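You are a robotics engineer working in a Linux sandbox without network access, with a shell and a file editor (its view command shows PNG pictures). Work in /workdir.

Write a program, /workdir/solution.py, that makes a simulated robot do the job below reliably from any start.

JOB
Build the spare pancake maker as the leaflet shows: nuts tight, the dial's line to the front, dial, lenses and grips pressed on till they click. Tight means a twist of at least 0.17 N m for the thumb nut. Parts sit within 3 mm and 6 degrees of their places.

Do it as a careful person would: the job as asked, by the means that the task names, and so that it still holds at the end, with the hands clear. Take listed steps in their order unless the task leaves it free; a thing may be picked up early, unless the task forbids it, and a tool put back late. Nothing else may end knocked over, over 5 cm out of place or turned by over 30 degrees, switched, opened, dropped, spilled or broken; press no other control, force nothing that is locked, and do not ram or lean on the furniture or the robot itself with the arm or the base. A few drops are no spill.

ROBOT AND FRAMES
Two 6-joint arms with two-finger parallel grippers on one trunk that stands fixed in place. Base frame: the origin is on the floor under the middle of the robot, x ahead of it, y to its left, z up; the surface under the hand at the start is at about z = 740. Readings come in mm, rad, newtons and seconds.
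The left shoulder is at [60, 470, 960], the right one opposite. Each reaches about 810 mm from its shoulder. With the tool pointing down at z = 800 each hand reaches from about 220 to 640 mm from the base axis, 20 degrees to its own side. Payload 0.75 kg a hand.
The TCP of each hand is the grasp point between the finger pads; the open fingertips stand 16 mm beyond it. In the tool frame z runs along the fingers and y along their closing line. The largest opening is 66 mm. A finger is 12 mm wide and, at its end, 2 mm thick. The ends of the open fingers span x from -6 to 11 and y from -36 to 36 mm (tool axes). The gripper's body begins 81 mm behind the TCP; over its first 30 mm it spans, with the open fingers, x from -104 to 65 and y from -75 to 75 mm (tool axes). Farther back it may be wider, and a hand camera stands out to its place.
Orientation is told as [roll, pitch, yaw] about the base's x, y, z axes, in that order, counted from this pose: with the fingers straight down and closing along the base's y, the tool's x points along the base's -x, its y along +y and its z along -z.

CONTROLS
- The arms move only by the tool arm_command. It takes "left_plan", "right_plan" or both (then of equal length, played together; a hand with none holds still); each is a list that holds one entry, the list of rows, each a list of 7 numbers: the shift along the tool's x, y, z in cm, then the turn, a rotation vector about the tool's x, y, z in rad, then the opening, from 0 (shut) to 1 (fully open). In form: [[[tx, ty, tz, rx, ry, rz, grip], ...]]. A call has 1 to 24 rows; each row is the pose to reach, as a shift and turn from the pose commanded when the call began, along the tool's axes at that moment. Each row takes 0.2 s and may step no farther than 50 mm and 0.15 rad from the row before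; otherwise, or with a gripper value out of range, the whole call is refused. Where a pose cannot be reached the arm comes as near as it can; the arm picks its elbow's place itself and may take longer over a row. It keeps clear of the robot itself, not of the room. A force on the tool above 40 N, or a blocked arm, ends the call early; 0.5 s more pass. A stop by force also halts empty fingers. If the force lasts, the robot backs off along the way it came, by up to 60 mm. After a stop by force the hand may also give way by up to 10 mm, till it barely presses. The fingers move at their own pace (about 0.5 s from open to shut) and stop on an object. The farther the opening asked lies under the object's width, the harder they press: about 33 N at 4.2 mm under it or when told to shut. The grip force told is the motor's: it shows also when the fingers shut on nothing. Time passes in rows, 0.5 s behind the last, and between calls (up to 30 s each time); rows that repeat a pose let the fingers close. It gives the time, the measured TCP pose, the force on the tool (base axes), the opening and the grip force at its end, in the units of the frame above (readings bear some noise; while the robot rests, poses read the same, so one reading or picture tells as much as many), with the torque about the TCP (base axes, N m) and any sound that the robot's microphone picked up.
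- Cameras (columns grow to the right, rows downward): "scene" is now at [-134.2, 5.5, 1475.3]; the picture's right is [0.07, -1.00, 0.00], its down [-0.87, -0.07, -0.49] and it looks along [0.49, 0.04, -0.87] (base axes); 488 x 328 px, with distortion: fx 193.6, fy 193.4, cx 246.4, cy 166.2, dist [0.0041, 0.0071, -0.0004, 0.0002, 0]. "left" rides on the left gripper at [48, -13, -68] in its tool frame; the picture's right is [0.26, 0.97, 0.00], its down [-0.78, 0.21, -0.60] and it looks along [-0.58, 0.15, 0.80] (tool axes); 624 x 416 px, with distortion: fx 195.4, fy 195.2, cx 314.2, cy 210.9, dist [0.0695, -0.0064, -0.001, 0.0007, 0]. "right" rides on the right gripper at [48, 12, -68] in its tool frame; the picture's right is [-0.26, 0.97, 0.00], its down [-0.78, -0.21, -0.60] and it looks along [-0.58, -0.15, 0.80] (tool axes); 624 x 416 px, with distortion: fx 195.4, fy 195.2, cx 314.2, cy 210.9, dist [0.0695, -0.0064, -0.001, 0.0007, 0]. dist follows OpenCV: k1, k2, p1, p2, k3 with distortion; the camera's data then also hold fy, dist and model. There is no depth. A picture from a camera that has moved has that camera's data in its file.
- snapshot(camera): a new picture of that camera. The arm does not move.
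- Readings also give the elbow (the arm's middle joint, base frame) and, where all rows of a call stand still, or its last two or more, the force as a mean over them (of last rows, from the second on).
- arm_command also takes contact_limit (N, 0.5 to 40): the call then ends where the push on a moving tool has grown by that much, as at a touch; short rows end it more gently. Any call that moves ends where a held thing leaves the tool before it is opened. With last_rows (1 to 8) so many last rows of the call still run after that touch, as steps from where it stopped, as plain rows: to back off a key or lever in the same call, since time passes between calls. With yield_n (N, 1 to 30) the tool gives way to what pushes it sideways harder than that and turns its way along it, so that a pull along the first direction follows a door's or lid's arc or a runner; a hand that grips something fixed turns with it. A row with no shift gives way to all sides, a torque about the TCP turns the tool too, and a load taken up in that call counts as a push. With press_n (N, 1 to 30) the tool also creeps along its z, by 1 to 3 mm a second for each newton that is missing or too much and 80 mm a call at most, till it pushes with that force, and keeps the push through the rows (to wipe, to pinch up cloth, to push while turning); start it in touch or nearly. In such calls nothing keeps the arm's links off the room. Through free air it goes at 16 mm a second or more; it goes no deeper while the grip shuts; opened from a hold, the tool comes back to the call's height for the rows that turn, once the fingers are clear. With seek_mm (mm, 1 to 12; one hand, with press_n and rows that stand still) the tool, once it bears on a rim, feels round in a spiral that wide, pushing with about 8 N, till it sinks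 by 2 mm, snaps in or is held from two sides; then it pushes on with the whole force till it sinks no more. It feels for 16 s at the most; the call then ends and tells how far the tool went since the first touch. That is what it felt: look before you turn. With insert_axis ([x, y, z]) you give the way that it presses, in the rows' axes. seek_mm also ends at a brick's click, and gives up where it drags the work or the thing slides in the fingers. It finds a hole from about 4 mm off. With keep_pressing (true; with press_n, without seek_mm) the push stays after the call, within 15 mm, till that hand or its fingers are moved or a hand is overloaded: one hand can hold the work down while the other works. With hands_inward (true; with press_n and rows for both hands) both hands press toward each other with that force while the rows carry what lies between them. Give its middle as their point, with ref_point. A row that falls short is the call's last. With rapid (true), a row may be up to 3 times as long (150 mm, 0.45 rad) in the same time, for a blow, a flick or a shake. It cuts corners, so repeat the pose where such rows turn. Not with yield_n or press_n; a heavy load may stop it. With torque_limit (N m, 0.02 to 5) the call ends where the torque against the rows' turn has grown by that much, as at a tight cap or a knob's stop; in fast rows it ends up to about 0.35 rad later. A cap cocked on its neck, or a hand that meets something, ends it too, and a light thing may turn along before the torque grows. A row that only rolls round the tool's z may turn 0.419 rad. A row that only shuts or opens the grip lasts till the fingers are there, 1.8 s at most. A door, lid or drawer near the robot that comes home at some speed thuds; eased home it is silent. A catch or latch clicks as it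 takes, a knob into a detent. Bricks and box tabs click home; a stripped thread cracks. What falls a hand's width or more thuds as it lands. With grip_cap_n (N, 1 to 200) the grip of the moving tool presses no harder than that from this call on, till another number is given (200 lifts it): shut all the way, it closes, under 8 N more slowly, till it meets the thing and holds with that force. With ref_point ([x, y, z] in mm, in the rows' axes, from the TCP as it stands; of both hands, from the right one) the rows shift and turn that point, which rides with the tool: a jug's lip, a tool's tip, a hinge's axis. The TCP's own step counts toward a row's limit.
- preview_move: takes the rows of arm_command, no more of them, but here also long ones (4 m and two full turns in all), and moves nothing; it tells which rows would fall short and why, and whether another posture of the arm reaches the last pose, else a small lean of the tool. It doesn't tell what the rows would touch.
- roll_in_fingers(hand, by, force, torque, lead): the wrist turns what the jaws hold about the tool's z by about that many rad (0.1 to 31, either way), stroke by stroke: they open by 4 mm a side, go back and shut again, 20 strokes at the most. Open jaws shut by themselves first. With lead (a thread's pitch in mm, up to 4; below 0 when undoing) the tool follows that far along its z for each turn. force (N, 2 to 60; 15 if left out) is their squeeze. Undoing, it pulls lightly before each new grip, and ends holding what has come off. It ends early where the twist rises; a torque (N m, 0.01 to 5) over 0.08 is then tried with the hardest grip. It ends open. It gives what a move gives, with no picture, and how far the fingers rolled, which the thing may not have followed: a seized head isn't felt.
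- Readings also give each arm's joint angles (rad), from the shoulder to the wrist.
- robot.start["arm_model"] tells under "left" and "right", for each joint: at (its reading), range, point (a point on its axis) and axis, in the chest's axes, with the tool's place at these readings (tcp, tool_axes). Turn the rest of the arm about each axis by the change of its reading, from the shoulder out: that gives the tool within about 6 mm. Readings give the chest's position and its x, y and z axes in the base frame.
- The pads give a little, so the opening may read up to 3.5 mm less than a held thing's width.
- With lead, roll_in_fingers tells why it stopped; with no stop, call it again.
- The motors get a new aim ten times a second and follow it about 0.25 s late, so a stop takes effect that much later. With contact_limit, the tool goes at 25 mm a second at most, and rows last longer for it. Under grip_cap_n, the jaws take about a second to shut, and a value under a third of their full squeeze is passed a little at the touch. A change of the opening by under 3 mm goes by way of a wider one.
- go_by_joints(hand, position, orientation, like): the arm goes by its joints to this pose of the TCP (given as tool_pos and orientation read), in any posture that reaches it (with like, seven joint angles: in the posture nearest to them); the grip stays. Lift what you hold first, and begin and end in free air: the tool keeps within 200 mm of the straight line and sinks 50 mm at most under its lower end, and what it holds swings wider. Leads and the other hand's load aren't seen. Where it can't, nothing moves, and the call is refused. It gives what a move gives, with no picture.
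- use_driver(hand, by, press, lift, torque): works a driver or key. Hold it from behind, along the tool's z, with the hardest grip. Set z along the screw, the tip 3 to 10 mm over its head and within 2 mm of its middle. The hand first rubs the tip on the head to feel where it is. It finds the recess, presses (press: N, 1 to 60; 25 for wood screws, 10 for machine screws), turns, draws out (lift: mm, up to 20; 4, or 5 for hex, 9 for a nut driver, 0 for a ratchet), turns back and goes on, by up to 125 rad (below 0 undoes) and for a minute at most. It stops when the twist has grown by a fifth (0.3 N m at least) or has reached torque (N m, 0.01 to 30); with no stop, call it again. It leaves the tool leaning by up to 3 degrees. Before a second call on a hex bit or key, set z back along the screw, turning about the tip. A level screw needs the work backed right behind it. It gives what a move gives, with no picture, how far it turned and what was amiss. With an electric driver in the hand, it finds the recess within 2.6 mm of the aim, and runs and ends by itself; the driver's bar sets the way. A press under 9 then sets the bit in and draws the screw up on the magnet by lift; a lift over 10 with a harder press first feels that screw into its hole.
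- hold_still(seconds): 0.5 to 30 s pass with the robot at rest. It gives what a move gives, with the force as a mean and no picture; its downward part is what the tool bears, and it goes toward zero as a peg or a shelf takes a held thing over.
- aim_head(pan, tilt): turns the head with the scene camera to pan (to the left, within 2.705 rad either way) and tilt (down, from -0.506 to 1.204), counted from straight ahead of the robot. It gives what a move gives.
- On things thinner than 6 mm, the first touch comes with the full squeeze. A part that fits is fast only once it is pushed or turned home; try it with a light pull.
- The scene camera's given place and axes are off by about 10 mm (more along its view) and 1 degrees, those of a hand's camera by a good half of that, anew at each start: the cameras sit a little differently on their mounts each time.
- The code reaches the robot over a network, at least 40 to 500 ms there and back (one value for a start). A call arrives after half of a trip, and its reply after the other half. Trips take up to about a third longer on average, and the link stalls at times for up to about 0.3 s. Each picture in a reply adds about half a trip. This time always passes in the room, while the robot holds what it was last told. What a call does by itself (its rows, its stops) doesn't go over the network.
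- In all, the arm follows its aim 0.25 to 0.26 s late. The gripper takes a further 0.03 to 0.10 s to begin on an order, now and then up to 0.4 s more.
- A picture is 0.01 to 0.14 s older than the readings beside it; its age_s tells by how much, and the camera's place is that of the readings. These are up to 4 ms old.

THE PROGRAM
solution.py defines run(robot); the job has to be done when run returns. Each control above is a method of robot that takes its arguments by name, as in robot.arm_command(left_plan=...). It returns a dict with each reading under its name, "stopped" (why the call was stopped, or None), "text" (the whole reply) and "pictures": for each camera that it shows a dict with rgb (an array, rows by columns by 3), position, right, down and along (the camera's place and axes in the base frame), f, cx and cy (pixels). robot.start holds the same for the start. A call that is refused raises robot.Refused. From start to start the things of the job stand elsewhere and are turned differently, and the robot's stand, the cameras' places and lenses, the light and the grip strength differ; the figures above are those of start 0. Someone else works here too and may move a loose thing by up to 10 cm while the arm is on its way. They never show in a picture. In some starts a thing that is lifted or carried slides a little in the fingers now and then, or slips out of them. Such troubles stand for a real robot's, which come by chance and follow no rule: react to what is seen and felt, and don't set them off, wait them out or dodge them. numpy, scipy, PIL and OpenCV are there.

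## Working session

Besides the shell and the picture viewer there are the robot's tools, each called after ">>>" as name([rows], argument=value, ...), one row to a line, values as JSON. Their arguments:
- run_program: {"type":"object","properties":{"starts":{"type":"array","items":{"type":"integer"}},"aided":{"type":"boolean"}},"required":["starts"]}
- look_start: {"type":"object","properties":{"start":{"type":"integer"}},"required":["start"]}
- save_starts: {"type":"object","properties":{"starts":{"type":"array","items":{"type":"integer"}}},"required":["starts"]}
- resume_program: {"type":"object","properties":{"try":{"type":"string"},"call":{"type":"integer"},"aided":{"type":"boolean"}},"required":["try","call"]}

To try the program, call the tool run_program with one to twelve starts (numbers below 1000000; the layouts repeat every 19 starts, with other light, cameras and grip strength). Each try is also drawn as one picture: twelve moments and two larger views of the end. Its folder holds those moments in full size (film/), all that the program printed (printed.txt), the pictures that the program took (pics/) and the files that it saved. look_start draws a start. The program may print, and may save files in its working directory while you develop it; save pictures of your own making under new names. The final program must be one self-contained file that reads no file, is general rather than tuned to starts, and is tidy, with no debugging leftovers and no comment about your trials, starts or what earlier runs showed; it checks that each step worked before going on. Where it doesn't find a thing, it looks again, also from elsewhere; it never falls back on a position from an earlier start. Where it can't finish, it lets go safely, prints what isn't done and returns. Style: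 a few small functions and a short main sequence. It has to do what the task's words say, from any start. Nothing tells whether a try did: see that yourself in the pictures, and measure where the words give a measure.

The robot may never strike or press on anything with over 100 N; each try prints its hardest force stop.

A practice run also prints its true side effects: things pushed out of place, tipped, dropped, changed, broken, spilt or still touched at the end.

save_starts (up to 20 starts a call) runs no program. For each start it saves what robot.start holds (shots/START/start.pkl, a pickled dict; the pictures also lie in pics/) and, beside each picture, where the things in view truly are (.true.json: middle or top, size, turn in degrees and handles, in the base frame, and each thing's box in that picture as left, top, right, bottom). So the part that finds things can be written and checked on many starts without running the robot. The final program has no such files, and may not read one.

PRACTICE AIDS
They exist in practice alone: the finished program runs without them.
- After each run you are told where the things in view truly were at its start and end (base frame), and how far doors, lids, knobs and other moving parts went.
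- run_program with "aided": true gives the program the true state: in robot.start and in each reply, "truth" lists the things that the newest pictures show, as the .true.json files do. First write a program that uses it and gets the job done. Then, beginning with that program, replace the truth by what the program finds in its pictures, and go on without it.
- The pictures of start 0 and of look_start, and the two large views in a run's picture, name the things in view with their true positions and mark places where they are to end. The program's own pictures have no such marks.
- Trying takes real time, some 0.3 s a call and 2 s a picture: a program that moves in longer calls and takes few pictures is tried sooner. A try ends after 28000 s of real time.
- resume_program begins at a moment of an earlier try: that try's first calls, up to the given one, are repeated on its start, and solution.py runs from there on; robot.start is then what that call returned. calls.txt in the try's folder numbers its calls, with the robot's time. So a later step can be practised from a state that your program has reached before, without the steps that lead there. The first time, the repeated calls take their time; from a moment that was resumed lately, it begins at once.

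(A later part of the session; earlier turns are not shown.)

```bash
cd /workdir; grep -vE "  see |settle" runs/023_start0*/trace.txt | sed -n '/step 12 nut/,/step 14/p' | cut -c1-230
```

```text
[342 p79 608s] #### CALL 342 step 12 nut
[342 p79 608s] == fit_part ('nut', 'right', 1.6, ([ 449.8, -187.4, 739.7]), '->', ([-76.4, -76.4, 47. ]), 'lean', 0)
[342 p79 608s] - pick
[342 p79 608s] - grasp
[342 p79 608s] - park
[346 p80 620s] see nut ok q=0.63 n=80 chi=0 [0. 0.5 0.4] [0. 0. 0.1]
[349 p81 623s] see nut ok q=0.58 n=80 chi=1 [-0.2 0. 0.8] [-0. 0. 0.8]
[351 p81 627s] opening 22.7
[353 p82 629s] see nut ok q=0.85 n=48 chi=3 [ 0.6 0.4 -0.5] [-0.8 0.9 0. ]
[353 p82 629s] in hand [ 0.5 0.3 0.2 -0.8 0.7 0.2] 22.7
[353 p82 629s] - lower
[354 p82 634s] - check_view
[355 p83 634s] see housing ok q=0.61 n=852 chi=2 [-0.2 2.3 -0.6] [0. 0. 0.1]
[355 p83 634s] see nut ok q=0.89 n=48 chi=0 [-0.1 -0.1 0.2] [-0.1 0.1 -0. ]
[355 p83 634s] at [-79.2 -77.5 83.9] 0.3 0.3 truth (([-79.3, -77.2, 84. ]), -55, 1)
[357 p83 638s] - check_view
[358 p84 638s] see housing ok q=0.67 n=802 chi=0 [-0.2 0.3 0. ] [-0.1 -0. 0. ]
[358 p84 638s] see nut ok q=0.91 n=48 chi=0 [-0. -0. 0.1] [-0. 0. -0.]
[358 p84 638s] at [-76.8 -76.5 59.1] 0.2 0.4 truth (([-77.1, -76.7, 59. ]), -55, 1)
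[359 p84 640s] TAP [0.3 0.2 3.6]
[361 p84 643s] press 3 [ 0.2 0.2 -0.2] h (([-75.2, -75.5, 52.1]), -0.2, 0.3) 21.4
[364 p84 647s] roll light 1.40 q6=1.47 twist=0.142 [-0.12, -0.11, 0.13] [-1.9, -3.7, 2.7] 22.1 10.8 d [-2.3 -1.7 0. ] [ -1.8 -21.9 -6.9 2.3 -16.4 13.6]
[365 p84 648s] roll slip 0.30 q6=1.78 twist=0.083 [-0.33, 0.16, 0.15] [-0.1, -0.9, 5.0] 22.1 10.8 d [-0.8 -0.5 -0.1] [ -1.9 -22.1 -7.2 2.5 -21.6 8. ]
[366 p84 650s] roll slip 0.30 q6=2.08 twist=0.080 [-0.2, 0.16, 0.14] [-1.9, -2.4, 6.2] 22.1 11.8 d [-0.9 -0.2 -0.1] [ -2.2 -20.3 -11. 0.9 -21.5 7.7]
[367 p84 651s] roll slip 0.30 q6=2.38 twist=0.101 [-0.21, 0.07, 0.18] [-3.2, -4.7, 2.9] 22.1 11.7 d [-0.7 1.1 -0.4] [ -2. -20.1 -12.9 -5.1 -17.6 9.7]
[368 p85 651s] after light (([-76.1, -77.2, 53. ]), 162, 0) est [-76.4 -76.4 52.1] housing (([339.3, 45.3, 740. ]), 12) [349.7 49.7 739.9] 14.3
[370 p85 655s] roll back -2.57 q6=-0.18 twist=-0.078 [0.0, -0.06, -0.02] [-1.0, -2.0, -1.2] 42.0 0.1 d [0.1 0.8 0.2] [ -2. -20.2 -7.6 1.9 -3.9 -7.5]
[371 p85 657s] roll back -2.57 q6=-2.74 twist=-0.082 [-0.02, -0.03, -0.09] [-1.6, -1.5, -0.8] 42.0 0.1 d [-0. -0.3 0.1] [ -1.7 -20.1 -7.2 1.8 -5.9 -7.9]
[372 p86 657s] see housing ok q=0.61 n=546 chi=12 [-5.1 0.9 -0.3] [ 0.1 0. -0.9]
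[372 p86 657s] see nut ok q=0.70 n=80 chi=1 [-0.3 0.1 0.3] [-0.1 -0.3 0. ]
[372 p86 657s] nut (([-76.1, -77.2, 53. ]), 162, 0) est [-76.6 -76.3 52.5] housing (([339.3, 45.3, 740. ]), 12) [348.7 49.7 739.9] 13.4
[377 p87 664s] see housing ok q=0.68 n=513 chi=0 [ 0.3 -0. 0.1] [ 0. -0.1 -0.1]
[377 p87 664s] see nut ok q=0.72 n=80 chi=1 [-0.2 -0.2 -0.1] [-0. -0.3 0.1]
[377 p87 664s] nut (([-76.1, -77.2, 53. ]), 162, 0) est [-76.6 -76.4 52.4] housing (([339.3, 45.3, 740. ]), 12) [348.6 49.7 739.9] 13.4
[380 p87 669s] roll firm 0.01 q6=-2.73 twist=0.071 [0.04, -0.01, 0.11] [-1.3, -2.6, -0.9] 23.1 32.6 d [0. 0. 0.] [ -1.8 -23.1 -7.2 0.9 -4.5 6.9]
[381 p87 670s] roll firm 0.01 q6=-2.71 twist=0.040 [0.14, -0.05, 0.08] [-1.4, -2.3, 0.1] 23.1 33.1 d [0.1 0.1 0. ] [ -1.8 -23.6 -6.2 0.8 -4.9 3.9]
[382 p87 671s] roll firm 0.01 q6=-2.70 twist=0.092 [0.13, -0.06, 0.12] [-2.0, -1.9, 0.0] 23.1 32.9 d [ 0. -0.1 -0. ] [ -1.8 -23.7 -6.2 1. -5. 8.9]
[383 p87 672s] roll firm 0.01 q6=-2.68 twist=0.050 [0.08, -0.04, 0.08] [-1.4, -2.9, 0.3] 23.1 32.9 d [-0.1 0. 0. ] [ -2. -23.7 -6.1 0.8 -5. 4.8]
[384 p87 673s] roll firm 0.01 q6=-2.67 twist=0.096 [0.08, -0.02, 0.08] [-2.7, -2.3, -0.7] 23.1 33.1 d [-0.1 -0.2 0.1] [ -2.1 -23.8 -5.6 0.8 -6.6 9.2]
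[385 p87 674s] roll firm 0.01 q6=-2.65 twist=0.032 [0.09, -0.03, 0.08] [-2.0, -3.3, 0.0] 23.1 33.0 d [-0.1 -0. -0. ] [ -1.7 -23.9 -5.6 -0.7 -6.6 3. ]
[386 p87 676s] roll firm 0.01 q6=-2.64 twist=0.094 [0.1, -0.05, 0.11] [-1.1, -2.8, 0.1] 23.1 33.4 d [-0. 0. 0.] [ -1.8 -23.8 -5.6 -0.7 -6.5 9. ]
[387 p87 677s] roll firm 0.01 q6=-2.62 twist=0.053 [0.13, -0.04, 0.1] [-1.5, -2.0, -0.1] 23.1 32.4 d [-0. -0. 0.] [ -1.8 -23.8 -5.5 -1. -6.5 5. ]
[388 p87 678s] roll firm 0.06 q6=-2.57 twist=0.084 [-0.05, -0.04, 0.08] [0.4, 1.2, 0.9] 23.1 33.1 d [-0.1 -0.1 0. ] [ -2. -23.8 -5.4 -1.2 -6.3 8. ]
[389 p87 679s] roll firm 0.06 q6=-2.51 twist=0.105 [-0.13, -0.02, 0.12] [0.0, 2.8, 0.1] 23.1 33.1 d [-0.1 0.1 -0.1] [ -2.1 -23.7 -5.8 -2. -4.6 10.1]
[390 p87 680s] roll firm 0.06 q6=-2.44 twist=0.070 [-0.15, 0.0, 0.13] [0.2, 0.8, 0.2] 23.1 32.7 d [-0. -0.1 0.1] [ -2. -23.7 -5.5 -2.4 -4.5 6.8]
[391 p87 682s] roll firm 0.06 q6=-2.39 twist=0.133 [-0.24, -0.02, 0.12] [0.8, 0.8, -0.8] 23.1 32.5 d [-0. 0. -0.1] [ -2.1 -23.8 -5.8 -2.5 -2.9 12.8]
[392 p87 683s] roll firm 0.06 q6=-2.33 twist=0.093 [-0.3, -0.04, 0.09] [1.4, 4.4, 0.5] 23.1 32.8 d [-0.2 -0. 0. ] [ -2.1 -23.8 -5.7 -3.9 -2.7 8.9]
[393 p87 684s] roll firm 0.06 q6=-2.26 twist=0.072 [0.18, -0.02, 0.09] [-1.3, -1.3, -0.8] 23.1 32.8 d [-0.1 -0.2 0. ] [ -2.6 -23.8 -5.6 -2.7 -2.6 6.9]
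[394 p87 685s] roll firm 0.06 q6=-2.21 twist=0.103 [-0.14, 0.03, 0.13] [-0.2, 1.8, -1.3] 23.1 33.2 d [-0.2 0.2 -0. ] [ -2.7 -24. -5.4 -4.3 -1.4 9.9]
[395 p87 686s] roll firm 0.06 q6=-2.14 twist=0.042 [0.25, -0.03, 0.03] [-2.1, -0.8, 0.1] 23.1 33.0 d [ 0.1 -0.3 -0. ] [ -2.9 -24. -5.4 -2.5 -1.4 4.1]
[396 p87 687s] roll firm 0.06 q6=-2.08 twist=0.040 [0.14, 0.06, 0.07] [-0.5, 1.2, -0.6] 23.1 33.0 d [-0.3 0. 0. ] [ -3.6 -24. -5.2 -2. -1.3 3.9]
[397 p87 688s] roll firm 0.06 q6=-2.02 twist=0.028 [0.15, 0.06, 0.1] [-0.1, 0.8, 0.2] 23.1 33.1 d [ 0. -0. -0.] [ -3.7 -24. -5.5 -1.3 0.4 2.7]
[398 p87 690s] roll firm 0.06 q6=-1.96 twist=0.070 [0.22, 0.02, 0.08] [-0.8, -0.9, -0.8] 23.1 32.6 d [-0. -0.2 0. ] [ -3.7 -24. -5.4 -1. 0.5 6.7]
[399 p87 691s] roll firm 0.06 q6=-1.90 twist=0.028 [0.17, 0.1, 0.1] [0.2, 1.0, -0.6] 23.1 32.6 d [ 0.1 -0.2 0.1] [ -3.8 -23.8 -5.4 0.7 0.6 2.7]
[400 p87 692s] roll firm 0.06 q6=-1.84 twist=0.022 [0.16, 0.02, 0.08] [1.1, 1.1, 0.2] 23.1 32.7 d [-0.1 0.1 -0. ] [ -3.9 -23.7 -5.7 1. 2.3 2.1]
[401 p87 693s] roll firm 0.06 q6=-1.78 twist=-0.012 [0.12, 0.03, 0.06] [1.3, 0.4, -0.6] 23.1 33.1 d [ 0.1 -0.3 -0.1] [ -3.9 -23.8 -5.7 2.8 2.4 -1.1]
[402 p87 695s] roll firm 0.06 q6=-1.72 twist=0.030 [-0.04, -0.06, 0.08] [0.8, 2.3, -0.3] 23.1 33.2 d [-0.1 0. 0.1] [ -3.9 -23.9 -5.4 2.8 2.7 2.9]
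[403 p87 696s] roll firm 0.06 q6=-1.66 twist=0.053 [0.12, 0.1, 0.08] [0.1, 0.3, -0.7] 23.1 33.0 d [-0.1 -0.1 0.1] [ -3.8 -23.7 -5.2 3.1 2.6 5.1]
[404 p87 697s] roll firm 0.06 q6=-1.60 twist=0.022 [-0.15, -0.06, 0.06] [1.9, 3.0, -0.2] 23.1 33.0 d [ 0.5 -0.2 0.1] [ -2.9 -24.1 -4.1 4.5 2.3 2.1]
[405 p87 698s] roll firm 0.06 q6=-1.54 twist=0.028 [-0.07, -0.09, 0.04] [2.0, 4.6, -1.4] 23.1 33.3 d [-0. -0.5 -0.2] [ -1.6 -24.4 -4.5 2.8 2.1 2.7]
[406 p87 699s] roll firm 0.06 q6=-1.48 twist=0.040 [0.1, 0.07, 0.07] [1.7, 2.8, 0.0] 23.1 32.8 d [-0. -0.2 -0.1] [ -1.9 -23.8 -5.9 4.9 4.2 3.8]
[407 p87 700s] roll firm 0.06 q6=-1.42 twist=0.028 [0.22, -0.09, 0.13] [1.2, 0.3, 0.0] 23.1 33.2 d [-0.1 0.1 0. ] [ -1.9 -24.3 -4.7 4.6 3.7 2.7]
[408 p87 702s] roll firm 0.06 q6=-1.36 twist=0.051 [0.16, -0.15, 0.14] [0.5, 0.7, 0.2] 23.1 32.9 d [-0.2 -0.2 -0.2] [ -1.8 -25.2 -3.8 4.8 2.1 4.9]
[409 p87 703s] roll firm 0.06 q6=-1.30 twist=0.057 [0.2, -0.14, 0.13] [2.1, 0.2, -0.1] 23.1 32.9 d [-0.2 -0.1 0. ] [ -1.6 -25.2 -3.8 4.6 2.2 5.5]
[410 p88 703s] after firm (([-76.3, -78. , 52. ]), 79, 0) est [-76.6 -76.4 52.4] housing (([339.8, 43.2, 740. ]), 13) [348.6 49.7 739.9] 13.4
[411 p88 704s] roll ease -0.01 q6=-1.30 twist=-0.016 [0.26, -0.12, 0.12] [-0.7, -1.6, -0.5] 23.1 32.7 d [ 0.1 -0.1 -0. ] [ -1.4 -25.2 -3.9 4.7 2. -1.6]
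[411 p88 704s] - let_go
[414 p88 708s] - check_view
[415 p89 708s] see housing ok q=0.60 n=630 chi=6 [-2.4 1.8 0.9] [ 0. -0.2 0.5]
[415 p89 708s] see nut ok q=0.55 n=81 chi=4 [0.4 0.4 2.5] [-1. -0.4 -0. ]
[415 p89 708s] FINAL nut [0.4 0.4 2.2] [-0.9 -0.5 0. ] truth (([-76.3, -78. , 52. ]), 79, 0) wall 720 cpu 27
[415 p89 708s] #### CALL 415 step 13 nut
[415 p89 708s] == fit_part ('nut', 'left', 1.6, ([465.8, 200.1, 740. ]), '->', ([76.4, 76.4, 47. ]), 'lean', 0)
[415 p89 708s] - pick
[415 p89 708s] - grasp
[415 p89 708s] - park
[419 p90 719s] see nut ok q=0.69 n=80 chi=1 [0.9 0.7 0.8] [-0. -0. -0.1]
[422 p91 723s] see nut ok q=0.69 n=80 chi=1 [ 0.9 0.1 -0.4] [ 0. 0. -0.1]
[425 p91 727s] opening 22.9
[427 p92 730s] see nut ok q=0.88 n=48 chi=0 [-0.1 0.2 -0. ] [ 0. 0. -0.]
[427 p92 730s] in hand [ 0.1 0.1 -0.3 0.2 -0.1 0.1] 22.9
[427 p92 730s] - lower
[429 p92 737s] - check_view
[430 p93 737s] see housing ok q=0.84 n=123 chi=11 [-0.9 -3.3 -1.7] [ 0.5 -0.3 0.5]
[430 p93 737s] see nut ok q=0.84 n=48 chi=0 [-0.3 0.2 0.6] [ 0.3 0.2 -0. ]
[430 p93 737s] at [77.4 79.8 84.1] -105.5 0.1 truth (([75.9, 78.8, 83. ]), 6, 0)
[431 p93 740s] - check_view
[432 p94 740s] see housing ok q=0.91 n=120 chi=1 [0.1 0.5 0.4] [ 0.1 -0.1 0.2]
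[432 p94 740s] see nut ok q=0.90 n=48 chi=0 [ 0.2 -0.1 -0.1] [-0.2 -0.4 0. ]
[432 p94 740s] at [76.7 74.9 58.8] -105.2 0.4 truth (([75.9, 74.7, 59. ]), 7, 0)
[435 p94 745s] TAP [0. 0. 3.9]
[437 p94 748s] press 3 [-0.1 0.1 0.1] h (([76.7, 76.1, 52.8]), -105.0, 0.2) 22.9
[440 p94 752s] roll light 1.40 q6=2.74 twist=0.044 [-0.1, -0.11, 0.05] [-1.7, 2.7, -2.4] 21.8 12.0 d [ 3.4 0.1 -0.5] [ -4.8 -19.8 -10.6 -4.2 -1.5 4.3]
[442 p94 756s] roll back -2.75 q6=-0.00 twist=-0.027 [0.1, 0.04, -0.11] [1.6, -0.3, 0.0] 41.8 0.1 d [-4.7 -0.4 0.2] [ -3.3 -19.5 -10.2 -0.3 3.7 -2.6]
[443 p94 759s] roll back -2.75 q6=-2.75 twist=-0.030 [-0.03, 0.03, -0.04] [0.4, -0.7, -0.5] 41.8 0.1 d [ 3.9 -3.3 0.1] [ -2.6 -19.4 -9.9 1.4 4. -2.9]
[444 p95 759s] see housing ok q=0.82 n=57 chi=2 [1.3 2.3 0.1] [-0. -0. 0.1]
[444 p95 759s] see nut ok q=0.82 n=80 chi=0 [-0.2 0. -0.2] [-0.1 -0.1 0. ]
[444 p95 759s] nut (([77.3, 75.5, 53. ]), -59, 0) est [76.2 76.4 52.7] housing (([339.3, 43. , 740. ]), 14) [347.9 49.7 740. ] 14.4
[448 p96 764s] see housing ok q=0.88 n=43 chi=0 [ 0.1 -0.1 0.2] [-0.1 -0. -0. ]
[448 p96 764s] see nut ok q=0.76 n=81 chi=1 [-0. 0.1 0.1] [-0.1 -0. 0. ]
[448 p96 764s] nut (([77.3, 75.5, 53. ]), -59, 0) est [76.2 76.4 52.6] housing (([339.3, 43. , 740. ]), 14) [347.9 49.7 740. ] 14.4
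[450 p96 768s] roll light 1.40 q6=-1.34 twist=0.068 [0.0, 0.06, 0.1] [1.5, 0.8, 0.0] 21.8 12.3 d [-1. 2.9 -0. ] [ -1.1 -23.2 -9. -0.7 2.8 6.5]
[451 p96 770s] roll light 1.40 q6=0.06 twist=0.039 [0.09, 0.03, 0.08] [0.8, -1.2, -0.2] 21.8 12.3 d [-0.5 0.1 -0.1] [ 3.9 -22.9 -10. 1.6 1.6 3.8]
[452 p96 772s] roll light 1.40 q6=1.46 twist=0.036 [-0.09, -0.09, 0.09] [-2.5, 0.7, 0.6] 21.8 12.3 d [ 0.1 -2. -0.2] [ 7.4 -23.1 -10.6 1.8 -1.9 3.5]
[453 p96 774s] roll light 1.29 q6=2.74 twist=0.086 [0.1, -0.02, 0.06] [-0.2, 1.0, 0.2] 21.8 12.2 d [0.1 0. 0. ] [ 4. -23.2 -10.3 -2.1 -5.8 8.2]
[455 p96 778s] roll back -2.75 q6=-0.00 twist=0.003 [0.03, -0.04, -0.08] [-0.6, -0.4, -1.4] 42.0 0.1 d [-1. 3.9 0.2] [ 3.6 -23.4 -9. -2.2 -0.1 0.3]
[456 p96 780s] roll back -2.75 q6=-2.74 twist=-0.062 [0.05, 0.05, -0.02] [1.5, -0.3, -0.9] 42.0 0.0 d [ 0.3 -4.1 0.2] [ 2.6 -23.2 -8.8 -0.3 3. -6. ]
[457 p97 780s] see housing ok q=0.77 n=48 chi=10 [0.2 1.6 0. ] [0. 0.1 0.8]
[457 p97 780s] see nut ok q=0.83 n=80 chi=1 [ 0. 0.1 -1. ] [ 0. -0.1 -0. ]
[457 p97 780s] nut (([75.6, 76.9, 52. ]), -12, 0) est [76.2 76.4 51.7] housing (([339.3, 44. , 740. ]), 14) [347.8 50.6 740. ] 15.2
[460 p98 784s] see housing ok q=0.87 n=42 chi=0 [-0.1 -0. 0.1] [-0. -0. 0.]
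[460 p98 784s] see nut ok q=0.79 n=80 chi=0 [ 0. 0.1 -0. ] [-0. 0. 0.]
[460 p98 784s] nut (([75.6, 76.9, 52. ]), -12, 0) est [76.2 76.4 51.7] housing (([339.3, 44. , 740. ]), 14) [347.7 50.7 740. ] 15.3
[463 p98 790s] roll light 1.40 q6=-1.34 twist=0.032 [0.02, -0.03, 0.1] [1.5, -0.3, 0.0] 21.8 12.8 d [-1. 3.2 0. ] [ -1.9 -21.2 -8.1 0.4 3.2 3.1]
[464 p98 792s] roll light 1.40 q6=0.06 twist=0.029 [-0.03, -0.05, 0.08] [1.4, -2.6, 0.6] 21.8 13.3 d [ 0.3 -0.1 -0.3] [ 3.7 -21.6 -8.7 2.5 6.7 2.8]
[465 p98 793s] roll light 1.40 q6=1.46 twist=0.020 [0.01, 0.07, 0.06] [0.1, -2.4, 1.5] 21.8 12.8 d [-0.7 -1.8 -0.2] [ 7.7 -21.1 -10.3 5.7 -2.1 2. ]
[466 p98 795s] roll light 1.29 q6=2.74 twist=0.087 [-0.01, -0.07, 0.09] [-3.1, 1.1, -0.7] 21.8 13.3 d [ 0.2 -0.1 -0.2] [ 4.7 -21.4 -10.5 -1.3 -6.3 8.4]
[468 p98 799s] roll back -2.75 q6=0.00 twist=-0.030 [-0.01, -0.07, -0.09] [-1.6, 0.4, -1.9] 42.0 0.1 d [-1.7 4.6 0.3] [ 3.7 -20.9 -10. -1.2 -1.7 -2.9]
[469 p98 802s] roll back -2.75 q6=-2.74 twist=-0.081 [-0.01, -0.11, -0.1] [-2.7, 1.7, -0.9] 42.0 0.0 d [ 0.1 -4.6 0.2] [ 3.4 -21.3 -8.4 -1.3 -4.1 -7.8]
[470 p99 802s] see housing ok q=0.71 n=32 chi=10 [-0.3 1.9 -0. ] [0.1 0. 0.6]
[470 p99 802s] see nut ok q=0.77 n=80 chi=1 [ 0. 0. -0.7] [-0. 0. -0.]
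[470 p99 802s] nut (([75.6, 76.1, 51. ]), 32, 0) est [76.2 76.4 51.1] housing (([338.7, 45.9, 740. ]), 15) [347.4 51.6 740. ] 15.9
[473 p99 808s] roll light 1.40 q6=-1.34 twist=0.074 [-0.05, -0.03, 0.08] [0.1, -1.4, -0.1] 21.8 12.9 d [-2.4 3.1 -0.1] [ -0.4 -20.6 -6.7 0.6 2.8 7.1]
[474 p99 810s] roll light 1.40 q6=0.06 twist=0.079 [-0.11, -0.17, 0.09] [0.9, -1.0, -0.2] 21.8 13.4 d [ 1.2 1.4 -0.2] [ 2.5 -20.9 -6.9 3.6 6.7 7.6]
[475 p99 811s] roll light 1.40 q6=1.46 twist=0.059 [-0.02, 0.09, 0.14] [-0.7, -1.7, 0.4] 21.8 12.5 d [ 1.2 -1.4 -0.2] [ 5.9 -20.6 -8.1 4. 0.1 5.7]
[476 p99 813s] roll light 1.28 q6=2.74 twist=0.067 [-0.01, -0.06, 0.08] [-3.1, 1.6, -0.3] 21.8 12.8 d [-0.7 -1.8 -0.2] [ 3.9 -20.9 -8.4 2.4 -5. 6.4]
[478 p99 817s] roll back -2.75 q6=0.00 twist=-0.051 [-0.01, 0.02, -0.02] [-0.1, -0.2, 0.1] 41.8 0.0 d [-2.6 4.9 0. ] [ 3.7 -20.4 -8.5 -1.1 1.9 -4.9]
[479 p99 820s] roll back -2.75 q6=-2.75 twist=-0.052 [0.05, 0.05, -0.04] [1.0, -1.7, -0.6] 41.8 0.0 d [ 1.5 -5.6 0.2] [ 2.8 -20.3 -8.2 -1.1 2.8 -5. ]
[480 p100 820s] see housing ok q=0.88 n=25 chi=8 [-0.8 1.5 0.1] [0. 0. 0.6]
[480 p100 820s] see nut ok q=0.74 n=81 chi=1 [ 0.1 0.2 -1. ] [-0. -0. 0.]
[480 p100 820s] nut (([75.8, 76.3, 50. ]), 76, 0) est [76.2 76.4 50.1] housing (([338.2, 46.8, 740. ]), 16) [346.8 52.3 740. ] 16.5
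[482 p101 822s] see housing ok q=0.89 n=42 chi=0 [-0. -0.1 0.1] [-0. -0. 0.]
[482 p101 822s] see nut ok q=0.74 n=80 chi=0 [ 0.1 0.1 -0.1] [-0. 0. 0.]
[482 p101 822s] nut (([75.8, 76.3, 50. ]), 76, 0) est [76.2 76.5 50. ] housing (([338.2, 46.8, 740. ]), 16) [346.8 52.3 740. ] 16.6
[484 p101 826s] roll light 1.40 q6=-1.35 twist=0.016 [0.14, 0.08, 0.06] [2.2, -2.3, 0.5] 21.8 12.4 d [-2.7 2.9 -0.3] [ -0.9 -20.5 -9.2 -1. 5.1 1.6]
[485 p101 828s] roll light 1.40 q6=0.05 twist=0.080 [-0.05, -0.03, 0.13] [-1.7, 1.1, -0.2] 21.8 12.8 d [-1.3 2. 0.1] [ 4.4 -20.6 -8.9 4.6 0.5 7.7]
[486 p101 830s] roll light 1.40 q6=1.45 twist=0.075 [0.04, 0.13, 0.16] [-2.4, 0.9, 0.6] 21.8 13.0 d [ 1.3 -1.4 -0.3] [ 9.5 -21. -9.3 4.3 -7. 7.2]
[487 p101 831s] roll light 1.30 q6=2.75 twist=0.030 [0.01, -0.04, 0.13] [-3.5, 2.3, 1.6] 21.8 12.5 d [ 1. -1.4 -0.1] [ 5.9 -21.2 -9.1 -1.1 -12.7 2.9]
[489 p101 836s] roll back -2.75 q6=0.01 twist=-0.069 [0.01, -0.08, -0.08] [-1.3, 0.6, -1.0] 42.0 0.0 d [-3.9 5.4 0.3] [ 2.8 -20.9 -8.6 -0.4 -1.3 -6.7]
[490 p101 838s] roll back -2.75 q6=-2.74 twist=-0.064 [-0.03, -0.08, -0.12] [-1.4, -0.1, -1.9] 42.0 0.0 d [ 2.2 -6.5 0.1] [ 2.7 -20.6 -8.7 1. 0.4 -6.1]
[491 p102 838s] see housing ok q=0.94 n=23 chi=19 [-0.5 2.1 0. ] [0.1 0. 1. ]
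[491 p102 838s] see nut ok q=0.77 n=80 chi=1 [ 0. 0.1 -0.7] [-0. 0. 0.]
[491 p102 838s] nut (([76. , 76.5, 49. ]), 120, 0) est [76.2 76.5 49.4] housing (([336.6, 48.6, 740. ]), 17) [346.2 53.6 740. ] 17.6
[494 p103 841s] see housing ok q=0.89 n=41 chi=0 [0.1 0.3 0.1] [-0. -0. 0.1]
[494 p103 841s] see nut ok q=0.79 n=80 chi=0 [-0. -0.1 0.1] [-0. -0. -0.]
[494 p103 841s] nut (([76. , 76.5, 49. ]), 120, 0) est [76.2 76.4 49.3] housing (([336.6, 48.6, 740. ]), 17) [346.2 53.7 740. ] 17.7
[496 p103 846s] roll light 1.40 q6=-1.36 twist=0.102 [0.02, -0.07, 0.05] [-1.2, 1.3, -0.3] 22.1 11.3 d [-3.6 2.9 -0. ] [ -1.8 -21.7 -9.7 -0.2 2.5 9.8]
[497 p103 848s] roll light 1.40 q6=0.04 twist=0.104 [-0.14, -0.12, 0.18] [-2.1, 0.6, -1.7] 22.1 11.4 d [-1.7 1.7 0.1] [ 6.3 -21.7 -9.2 2.9 -0.3 10. ]
[498 p103 850s] roll light 1.40 q6=1.44 twist=0.091 [-0.16, -0.05, 0.16] [-4.6, 0.3, 0.9] 22.1 11.6 d [ 2.2 -1.4 -0.6] [ 10.4 -22.9 -9.4 5.3 -5.8 8.8]
[499 p103 851s] roll light 1.30 q6=2.74 twist=0.065 [-0.03, -0.07, 0.09] [-1.8, 1.6, -0.5] 22.1 11.3 d [ 2.3 -1.4 -0. ] [ 5.2 -23. -9.1 -1.7 -9.6 6.3]
[501 p103 855s] roll back -2.75 q6=0.01 twist=-0.092 [-0.04, -0.02, -0.03] [1.1, -0.8, -2.2] 42.0 0.0 d [-4.8 5.2 0.2] [ 2.9 -21.9 -9.5 0.1 1.6 -8.9]
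[502 p103 858s] roll back -2.75 q6=-2.75 twist=-0.007 [0.07, 0.0, 0.01] [0.8, -0.9, -1.0] 42.0 0.0 d [ 2.7 -6.3 0. ] [ 2.6 -21.7 -9.5 -0.1 -0.7 -0.7]
[503 p104 858s] see housing ok q=0.82 n=45 chi=13 [ 1.2 1.1 -0. ] [0. 0. 1.4]
[503 p104 858s] see nut ok q=0.78 n=80 chi=1 [ 0. 0.1 -1. ] [-0. 0. -0.1]
[503 p104 858s] nut (([77. , 75.5, 48. ]), 164, 0) est [76.2 76.4 48.4] housing (([336.1, 50.4, 740. ]), 18) [346.7 54.5 740. ] 19.0
[506 p104 864s] roll light 1.40 q6=-1.35 twist=0.135 [-0.07, 0.04, 0.15] [-0.4, -0.6, -0.2] 21.8 12.9 d [-3.7 3.9 -0.1] [ -1.3 -19.4 -9. -2.3 3.6 12.9]
[507 p104 865s] roll slip 0.30 q6=-1.04 twist=0.052 [0.03, 0.02, 0.09] [0.1, -0.1, 0.5] 21.8 12.6 d [-0.1 0.5 -0.1] [ -1. -19.5 -9.3 0.1 7.4 5. ]
[508 p104 866s] roll slip 0.30 q6=-0.74 twist=0.024 [-0.13, -0.21, 0.11] [-4.5, 2.1, -0.6] 21.8 13.3 d [-1.2 1.3 0.3] [ 0.6 -19.5 -8.3 1.5 0.4 2.3]
[509 p104 868s] roll slip 0.30 q6=-0.45 twist=0.074 [-0.18, -0.07, 0.15] [-4.2, 1.2, -1.0] 21.8 12.3 d [ 0.2 0. -0. ] [ 1.7 -19.6 -8.1 4.6 2.5 7.2]
[510 p105 868s] after light (([77.3, 75. , 48. ]), 30, 0) est [76.2 76.4 48.4] housing (([334.1, 52.1, 740. ]), 20) [346.7 54.5 740. ] 19.0
[512 p105 871s] roll back -1.16 q6=-1.59 twist=-0.050 [0.06, 0.04, -0.08] [-0.9, -0.2, -0.8] 42.0 0.2 d [ 0.7 -0.1 0.1] [ 0.9 -19.4 -7.4 1.1 0.9 -4.8]
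[513 p105 872s] roll back -1.16 q6=-2.75 twist=-0.031 [0.08, 0.05, -0.07] [2.1, -2.4, -0.7] 42.0 0.1 d [ 0.2 0. -0.1] [ 0.7 -19.3 -8. 0.8 2.3 -3. ]
[514 p106 872s] see housing ok q=0.73 n=26 chi=20 [-1.2 7.6 0.5] [0.1 0.3 1. ]
[514 p106 872s] see nut ok q=0.72 n=80 chi=3 [-0.4 0.1 -0.7] [-0. -0.4 0.3]
[514 p106 872s] nut (([77.3, 75. , 48. ]), 30, 0) est [76.3 76.4 48. ] housing (([334.1, 52.1, 740. ]), 20) [345.7 56.6 740. ] 20.2
[516 p107 874s] see housing ok q=0.90 n=41 chi=0 [-0.1 0.1 0.3] [-0.1 0. 0.1]
[516 p107 874s] see nut ok q=0.70 n=80 chi=0 [ 0. 0. -0.] [-0.1 0. 0. ]
[516 p107 874s] nut (([77.3, 75. , 48. ]), 30, 0) est [76.3 76.4 47.9] housing (([334.1, 52.1, 740. ]), 20) [345.7 56.7 740. ] 20.3
[518 p107 877s] roll firm 0.01 q6=-2.73 twist=0.029 [-0.1, -0.18, 0.13] [-1.9, 1.2, -0.4] 21.6 33.1 d [-0.1 -0. -0. ] [ 0.5 -19.6 -8.1 0.3 1.8 2.8]
[519 p107 879s] roll firm 0.01 q6=-2.72 twist=0.043 [-0.08, -0.19, 0.12] [-2.2, 1.7, 0.8] 21.6 32.9 d [-0.1 0.1 0.1] [ 0.4 -19.7 -7.6 0.3 0.4 4.2]
[520 p107 880s] roll firm 0.01 q6=-2.71 twist=0.071 [-0.07, -0.14, 0.12] [-2.5, 1.5, 0.1] 21.6 32.9 d [ 0.1 -0.2 0. ] [ 0.4 -20.2 -6.5 -0.1 -0.2 6.8]
[521 p107 881s] roll firm 0.01 q6=-2.69 twist=0.085 [-0.11, -0.19, 0.13] [-1.4, 0.4, 0.4] 21.6 33.3 d [-0. -0. 0.] [ 0.3 -20.2 -6.5 0.2 -0.2 8.1]
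[522 p107 882s] roll firm 0.01 q6=-2.68 twist=0.092 [-0.14, -0.18, 0.16] [-3.7, 3.0, -0.3] 21.6 33.0 d [-0.1 -0. -0. ] [ 0.4 -20.3 -6.5 0. -0.3 8.8]
[523 p107 883s] roll firm 0.01 q6=-2.67 twist=0.123 [-0.15, -0.19, 0.12] [-3.3, 3.3, -0.1] 21.6 32.8 d [-0.1 0.1 0.1] [ 0.3 -20.3 -5.9 -0. -1.8 11.8]
[524 p107 885s] roll firm 0.01 q6=-2.64 twist=-0.015 [0.02, -0.1, 0.04] [0.7, -0.3, -0.2] 21.6 32.9 d [ 0.3 0.1 -0.1] [ -0.8 -20.3 -6.3 1.2 -0.1 -1.4]
[525 p107 886s] roll firm 0.01 q6=-2.63 twist=0.110 [-0.06, -0.16, 0.1] [-1.2, 1.3, 0.2] 21.6 33.0 d [-0. -0. -0.] [ -0.8 -20.3 -6.3 1.2 -0.1 10.6]
[526 p107 887s] roll firm 0.06 q6=-2.57 twist=0.105 [0.03, 0.17, 0.07] [1.5, -1.4, -0.9] 21.6 32.6 d [-0.3 -0.1 -0.1] [ -0.7 -20.6 -6.4 0.7 -0. 10.1]
[527 p107 888s] roll firm 0.06 q6=-2.51 twist=0.120 [-0.13, -0.19, 0.14] [-1.3, 1.9, 0.2] 21.6 33.0 d [-0.5 0.2 0. ] [ -0.6 -20.6 -6.2 0.2 -2. 11.6]
[528 p107 889s] roll firm 0.06 q6=-2.45 twist=0.072 [0.17, 0.12, 0.12] [2.9, -2.7, 0.7] 21.6 32.7 d [ 0.1 -0.2 -0. ] [ -1. -20.5 -6.4 0.2 -0. 6.9]
[529 p107 890s] roll firm 0.06 q6=-2.39 twist=0.061 [-0.1, -0.1, 0.1] [-0.1, -0.3, 0.6] 21.6 32.7 d [-0.2 -0.1 0. ] [ -1.3 -20.5 -6.4 1.1 0.1 5.9]
[530 p107 892s] roll firm 0.06 q6=-2.33 twist=0.073 [-0.13, -0.16, 0.11] [-0.2, 0.2, 0.3] 21.6 32.8 d [-0.2 0.1 -0. ] [ -1.3 -20.5 -6.4 0.5 0. 7. ]
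[531 p107 893s] roll firm 0.06 q6=-2.27 twist=0.021 [-0.14, -0.05, 0.06] [0.6, -0.3, 0.2] 21.6 32.9 d [-0. 0.2 0. ] [ -2.3 -20.6 -6.3 1.5 0.1 2.1]
[532 p107 894s] roll firm 0.06 q6=-2.21 twist=0.070 [-0.13, -0.11, 0.11] [-2.2, 1.2, -0.3] 21.6 33.2 d [-0.3 -0. 0.1] [ -2.1 -21.1 -5. 1.2 -2.1 6.8]
[533 p107 895s] roll firm 0.06 q6=-2.15 twist=0.022 [-0.11, -0.26, 0.12] [-3.9, 2.7, -0.5] 21.4 33.2 d [-0.1 0.1 -0.1] [ -2.4 -21.5 -4.6 1.1 -2.1 2.1]
[534 p107 896s] roll firm 0.06 q6=-2.09 twist=0.082 [0.07, 0.09, 0.16] [1.4, 0.9, 0.2] 21.4 32.5 d [-0.2 0. 0. ] [ -2.2 -21.5 -4.5 0.3 -2. 7.9]
[535 p107 898s] roll firm 0.06 q6=-2.03 twist=0.031 [-0.08, -0.01, 0.1] [-0.4, 0.8, -0.8] 21.4 33.4 d [-0.1 -0.1 -0. ] [ -2.7 -21.5 -4.8 1.4 -0.1 3. ]
[536 p107 899s] roll firm 0.06 q6=-1.97 twist=0.073 [0.08, 0.13, 0.18] [0.8, 0.4, -0.6] 21.4 32.7 d [-0.2 0.1 0. ] [ -2.8 -21.5 -4.7 1.3 -0.1 7. ]
[537 p107 900s] roll firm 0.06 q6=-1.91 twist=0.053 [0.02, 0.0, 0.16] [-0.8, 0.9, -0.6] 21.4 32.8 d [-0.2 0.1 -0. ] [ -2.9 -21.6 -4.7 1. -0.2 5.1]
[538 p107 901s] roll firm 0.06 q6=-1.85 twist=0.052 [0.13, 0.19, 0.1] [2.6, -2.0, 0.1] 21.4 32.9 d [-0.2 0.2 0. ] [ -3.1 -21.5 -4.7 1. -0.2 5. ]
[539 p107 902s] roll firm 0.06 q6=-1.79 twist=0.081 [0.02, 0.0, 0.1] [-1.1, 1.9, -0.1] 21.4 33.2 d [-0.2 0.1 0. ] [ -2.8 -21.5 -4.6 0.1 0. 7.8]
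[540 p107 903s] roll firm 0.06 q6=-1.73 twist=0.050 [0.0, 0.12, 0.08] [1.9, -1.6, -0.5] 21.4 32.8 d [-0.3 0.1 -0. ] [ -2.7 -21.6 -4.6 0.2 -0.2 4.8]
[541 p107 904s] roll firm 0.06 q6=-1.67 twist=0.092 [0.1, 0.17, 0.14] [1.1, -0.7, 0.3] 21.4 32.6 d [-0.1 0.1 -0. ] [ -2.7 -21.7 -4.5 -0.2 0.1 8.9]
[542 p107 906s] roll firm 0.06 q6=-1.61 twist=0.039 [-0.03, -0.1, 0.12] [-1.3, 1.5, 0.6] 21.4 32.6 d [-0.2 0.1 0. ] [ -2.7 -21.6 -4.5 -0.2 0.2 3.7]
[543 p107 907s] roll firm 0.06 q6=-1.55 twist=0.093 [0.01, 0.09, 0.11] [0.8, -0.3, 0.1] 21.4 32.4 d [-0.1 0. 0. ] [ -2.6 -22.2 -3.4 -0.1 -0.4 8.9]
[544 p107 908s] roll firm 0.06 q6=-1.49 twist=0.037 [-0.02, -0.01, 0.09] [-1.4, 1.0, 0.0] 21.4 32.8 d [-0.2 0.1 0. ] [ -2.5 -22.2 -3.4 -0.3 -0.3 3.6]
[545 p107 909s] roll firm 0.06 q6=-1.43 twist=0.063 [-0.03, -0.05, 0.13] [-0.6, 1.0, -0.6] 21.4 33.2 d [-0.2 0.2 -0. ] [ -2.7 -22.3 -3.3 0.3 -0.5 6.1]
[546 p107 910s] roll firm 0.06 q6=-1.37 twist=0.111 [0.11, 0.08, 0.11] [-0.1, 0.3, 0.4] 21.4 33.1 d [-0.2 0.2 0.1] [ -2.4 -22.3 -2.7 -0.1 -1.7 10.6]
[547 p107 912s] roll firm 0.06 q6=-1.31 twist=0.080 [0.03, -0.01, 0.13] [-1.0, 1.3, 0.5] 21.4 33.0 d [-0.2 0.2 -0. ] [ -2.3 -22.3 -2.6 -0.1 -1.8 7.7]
[548 p108 912s] after firm (([75.7, 76.7, 48. ]), -55, 0) est [76.3 76.4 47.9] housing (([333.1, 53.1, 740. ]), 20) [345.7 56.7 740. ] 20.3
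[549 p108 913s] roll firm 0.01 q6=-1.30 twist=0.071 [0.07, 0.03, 0.13] [0.1, -0.2, 0.2] 21.4 32.7 d [ 0.1 -0.1 -0.2] [ -2.3 -23.1 -2.1 -0. -1.6 6.8]
[550 p108 914s] roll firm 0.01 q6=-1.28 twist=0.060 [0.12, 0.12, 0.17] [0.8, -1.5, -0.2] 21.4 33.5 d [ 0.2 0. -0.1] [ -2.6 -23.1 -2.5 -0.1 -0.2 5.8]
[551 p108 915s] roll firm 0.01 q6=-1.27 twist=0.110 [0.1, 0.1, 0.11] [2.1, -1.6, -0.1] 21.4 32.9 d [-0. -0. 0.] [ -2.5 -23.1 -2.5 -0.2 -0.1 10.6]
[552 p108 916s] roll firm 0.01 q6=-1.25 twist=0.081 [0.16, 0.06, 0.13] [3.3, -2.9, -0.8] 21.4 32.8 d [-0.1 0.1 0.2] [ -2.6 -22.3 -3. -0.1 -0.2 7.8]
[553 p108 918s] roll firm 0.01 q6=-1.23 twist=0.039 [0.15, 0.1, 0.13] [3.9, -4.0, 0.7] 21.4 32.6 d [-0.1 -0.2 0. ] [ -2.1 -22.2 -2.9 -0.5 0.1 3.7]
[554 p108 919s] roll firm 0.01 q6=-1.23 twist=0.123 [0.14, 0.15, 0.12] [3.7, -3.0, -0.3] 21.4 32.9 d [ 0.2 -0. -0.1] [ -1.8 -22.2 -3.3 -2.1 1.6 11.8]
[555 p108 920s] roll firm 0.01 q6=-1.20 twist=0.064 [0.17, 0.1, 0.13] [2.7, -3.4, 0.5] 21.4 33.3 d [0. 0. 0.] [ -2. -22.2 -3.3 -1.7 1.7 6.1]
[556 p108 921s] roll firm 0.01 q6=-1.19 twist=0.074 [0.13, 0.11, 0.09] [2.9, -4.3, 0.4] 21.4 32.9 d [ 0. -0.1 0. ] [ -1.8 -22.2 -3.2 -1.9 1.9 7.2]
[557 p108 922s] roll firm 0.06 q6=-1.13 twist=0.100 [0.09, 0.01, 0.17] [3.1, -2.3, -0.7] 21.4 32.4 d [-0.3 0.1 -0. ] [ -1.4 -21.7 -4.3 -2.1 2.3 9.7]
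[558 p108 923s] roll firm 0.06 q6=-1.07 twist=0.069 [0.04, -0.01, 0.1] [1.8, -1.3, 0.5] 21.4 32.4 d [ 0.1 -0.2 -0.1] [ -1.3 -21.6 -4.7 -1.9 4.1 6.7]
[559 p108 924s] roll firm 0.06 q6=-1.01 twist=0.114 [0.18, 0.08, 0.13] [3.1, -2.8, 0.0] 21.4 32.7 d [-0. -0.3 0. ] [ -0.9 -21.7 -4.2 -1.7 4.2 10.9]
[560 p108 926s] roll firm 0.06 q6=-0.95 twist=0.049 [0.09, -0.04, 0.08] [2.2, -2.6, 0.3] 21.4 32.5 d [-0. -0.1 0. ] [ -0.7 -21.7 -4.2 -1.7 4.3 4.8]
[561 p108 927s] roll firm 0.06 q6=-0.90 twist=0.124 [0.1, 0.05, 0.11] [3.4, -2.4, 0.5] 21.4 33.3 d [-0.1 -0. -0. ] [ -0.6 -21.8 -4.2 -1.5 4.2 11.9]
[562 p108 928s] roll firm 0.06 q6=-0.83 twist=0.083 [0.11, 0.08, 0.12] [3.7, -2.3, -0.1] 21.4 32.5 d [-0.1 -0.4 0. ] [ 0.3 -21.7 -4.2 -1.8 5.3 8. ]
[563 p108 929s] roll firm 0.06 q6=-0.77 twist=0.102 [0.17, 0.07, 0.11] [4.6, -5.4, 0.3] 21.4 33.0 d [ 0. -0.1 0. ] [ 0.5 -21.7 -4.1 -1.9 5.5 9.8]
[564 p108 930s] roll firm 0.06 q6=-0.71 twist=0.112 [0.21, 0.03, 0.11] [3.8, -4.0, 0.1] 21.4 32.7 d [ 0. -0.2 -0.1] [ 0.2 -21.7 -4.6 -0.2 7. 10.7]
[565 p108 932s] roll firm 0.06 q6=-0.65 twist=0.112 [0.24, 0.0, 0.1] [5.3, -6.5, -0.3] 21.4 32.7 d [ 0. -0.2 -0.1] [ 0.5 -21.6 -5. -0.1 8.8 10.8]
[566 p108 933s] roll firm 0.06 q6=-0.59 twist=0.091 [0.23, 0.0, 0.12] [5.4, -6.2, 0.2] 21.4 33.5 d [-0.1 -0. 0. ] [ 0.7 -21.1 -5.8 0.2 9.5 8.7]
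[567 p108 934s] roll firm 0.06 q6=-0.53 twist=0.041 [0.03, 0.18, 0.1] [3.2, -4.7, -0.5] 21.4 33.4 d [-1.7 1. -0.1] [ 1.3 -21.2 -5.9 1.4 0.5 4. ]
[568 p108 935s] roll firm 0.06 q6=-0.47 twist=0.027 [0.07, -0.05, 0.12] [-0.3, -1.6, -0.1] 21.4 33.6 d [-0.2 -0.2 0.2] [ 1.3 -20.7 -6.1 3. 0.5 2.6]
[569 p108 936s] roll firm 0.06 q6=-0.41 twist=0.041 [0.16, -0.05, 0.09] [-0.1, -1.3, 0.0] 21.4 32.8 d [-0. -0.1 -0.1] [ 1.3 -21.1 -5.8 3.4 0.5 3.9]
[570 p108 937s] roll firm 0.06 q6=-0.34 twist=-0.010 [0.21, -0.02, 0.12] [0.6, -1.1, 0.9] 21.4 33.1 d [-0.3 -0.4 -0. ] [ 1.8 -21.1 -5.8 5. 0.5 -1. ]
[571 p108 938s] roll firm 0.06 q6=-0.28 twist=0.013 [-0.02, -0.07, 0.08] [-0.8, -0.3, -1.0] 21.4 32.8 d [ 0.2 -0. -0.1] [ 2.2 -21.1 -6.1 3.5 2.1 1.3]
[572 p108 940s] roll firm 0.06 q6=-0.22 twist=-0.003 [-0.02, -0.21, 0.11] [-1.6, -0.2, -0.5] 21.4 33.7 d [-0.2 -0.3 0. ] [ 2.4 -21.1 -6.1 5. 2.2 -0.3]
[573 p108 941s] roll firm 0.06 q6=-0.17 twist=0.121 [-0.11, 0.15, 0.12] [1.6, -2.6, -0.3] 21.4 33.3 d [ 0.1 -0.1 0. ] [ 3. -21.1 -5.9 3.4 2.4 11.6]
[574 p108 942s] roll firm 0.06 q6=-0.11 twist=0.030 [0.01, -0.24, 0.13] [-1.4, -0.4, -0.2] 21.4 32.8 d [-0.2 -0.4 -0. ] [ 3.5 -21.7 -5. 4.9 1.7 2.9]
[575 p108 943s] roll firm 0.06 q6=-0.05 twist=0.080 [-0.09, 0.19, 0.13] [1.6, -2.6, 0.0] 21.4 33.4 d [-0.1 -0.2 -0. ] [ 4.5 -21.8 -4.9 3.3 1.9 7.7]
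[576 p108 944s] roll firm 0.06 q6=0.02 twist=0.011 [0.14, -0.17, 0.13] [0.9, -2.6, -0.1] 21.4 32.8 d [-0.2 -0.1 0. ] [ 4.3 -21.6 -5. 5.1 1.8 1. ]
[577 p108 946s] roll firm 0.06 q6=0.08 twist=0.017 [0.02, -0.07, 0.06] [0.1, -2.1, 0.2] 21.4 33.2 d [-0.2 -0. -0.1] [ 4.7 -21.2 -5.9 5.1 2.5 1.7]
[578 p108 947s] roll firm 0.06 q6=0.14 twist=0.009 [0.24, -0.06, 0.08] [2.5, -5.4, 0.4] 21.4 32.8 d [-0.1 -0.1 -0. ] [ 4.8 -21.2 -5.9 5.4 2.5 0.8]
[579 p109 947s] after firm (([76.1, 77. , 47. ]), -139, 0) est [76.3 76.4 47.9] housing (([332.5, 53.9, 740. ]), 21) [345.7 56.7 740. ] 20.3
[580 p109 948s] roll ease -0.00 q6=0.14 twist=0.000 [0.13, 0.03, 0.06] [4.1, -4.2, -0.2] 21.4 33.0 d [0. 0. 0.] [ 4.8 -21.2 -5.9 5.4 2.5 0. ]
[580 p109 948s] - let_go
[583 p109 952s] - check_view
[584 p110 952s] see housing ok q=0.76 n=136 chi=22 [-1.1 1.8 -0.9] [ 0.4 -0. 1.8]
[584 p110 952s] see nut ok q=0.84 n=80 chi=1 [-0.1 0.5 1.3] [-0.7 -0.1 0. ]
[584 p110 952s] FINAL nut [-0.1 0.4 1. ] [-0.6 -0.1 0. ] truth (([76.1, 77. , 47. ]), -139, 0) wall 1570 cpu 35
[584 p110 952s] #### CALL 584 step 14 grip
```

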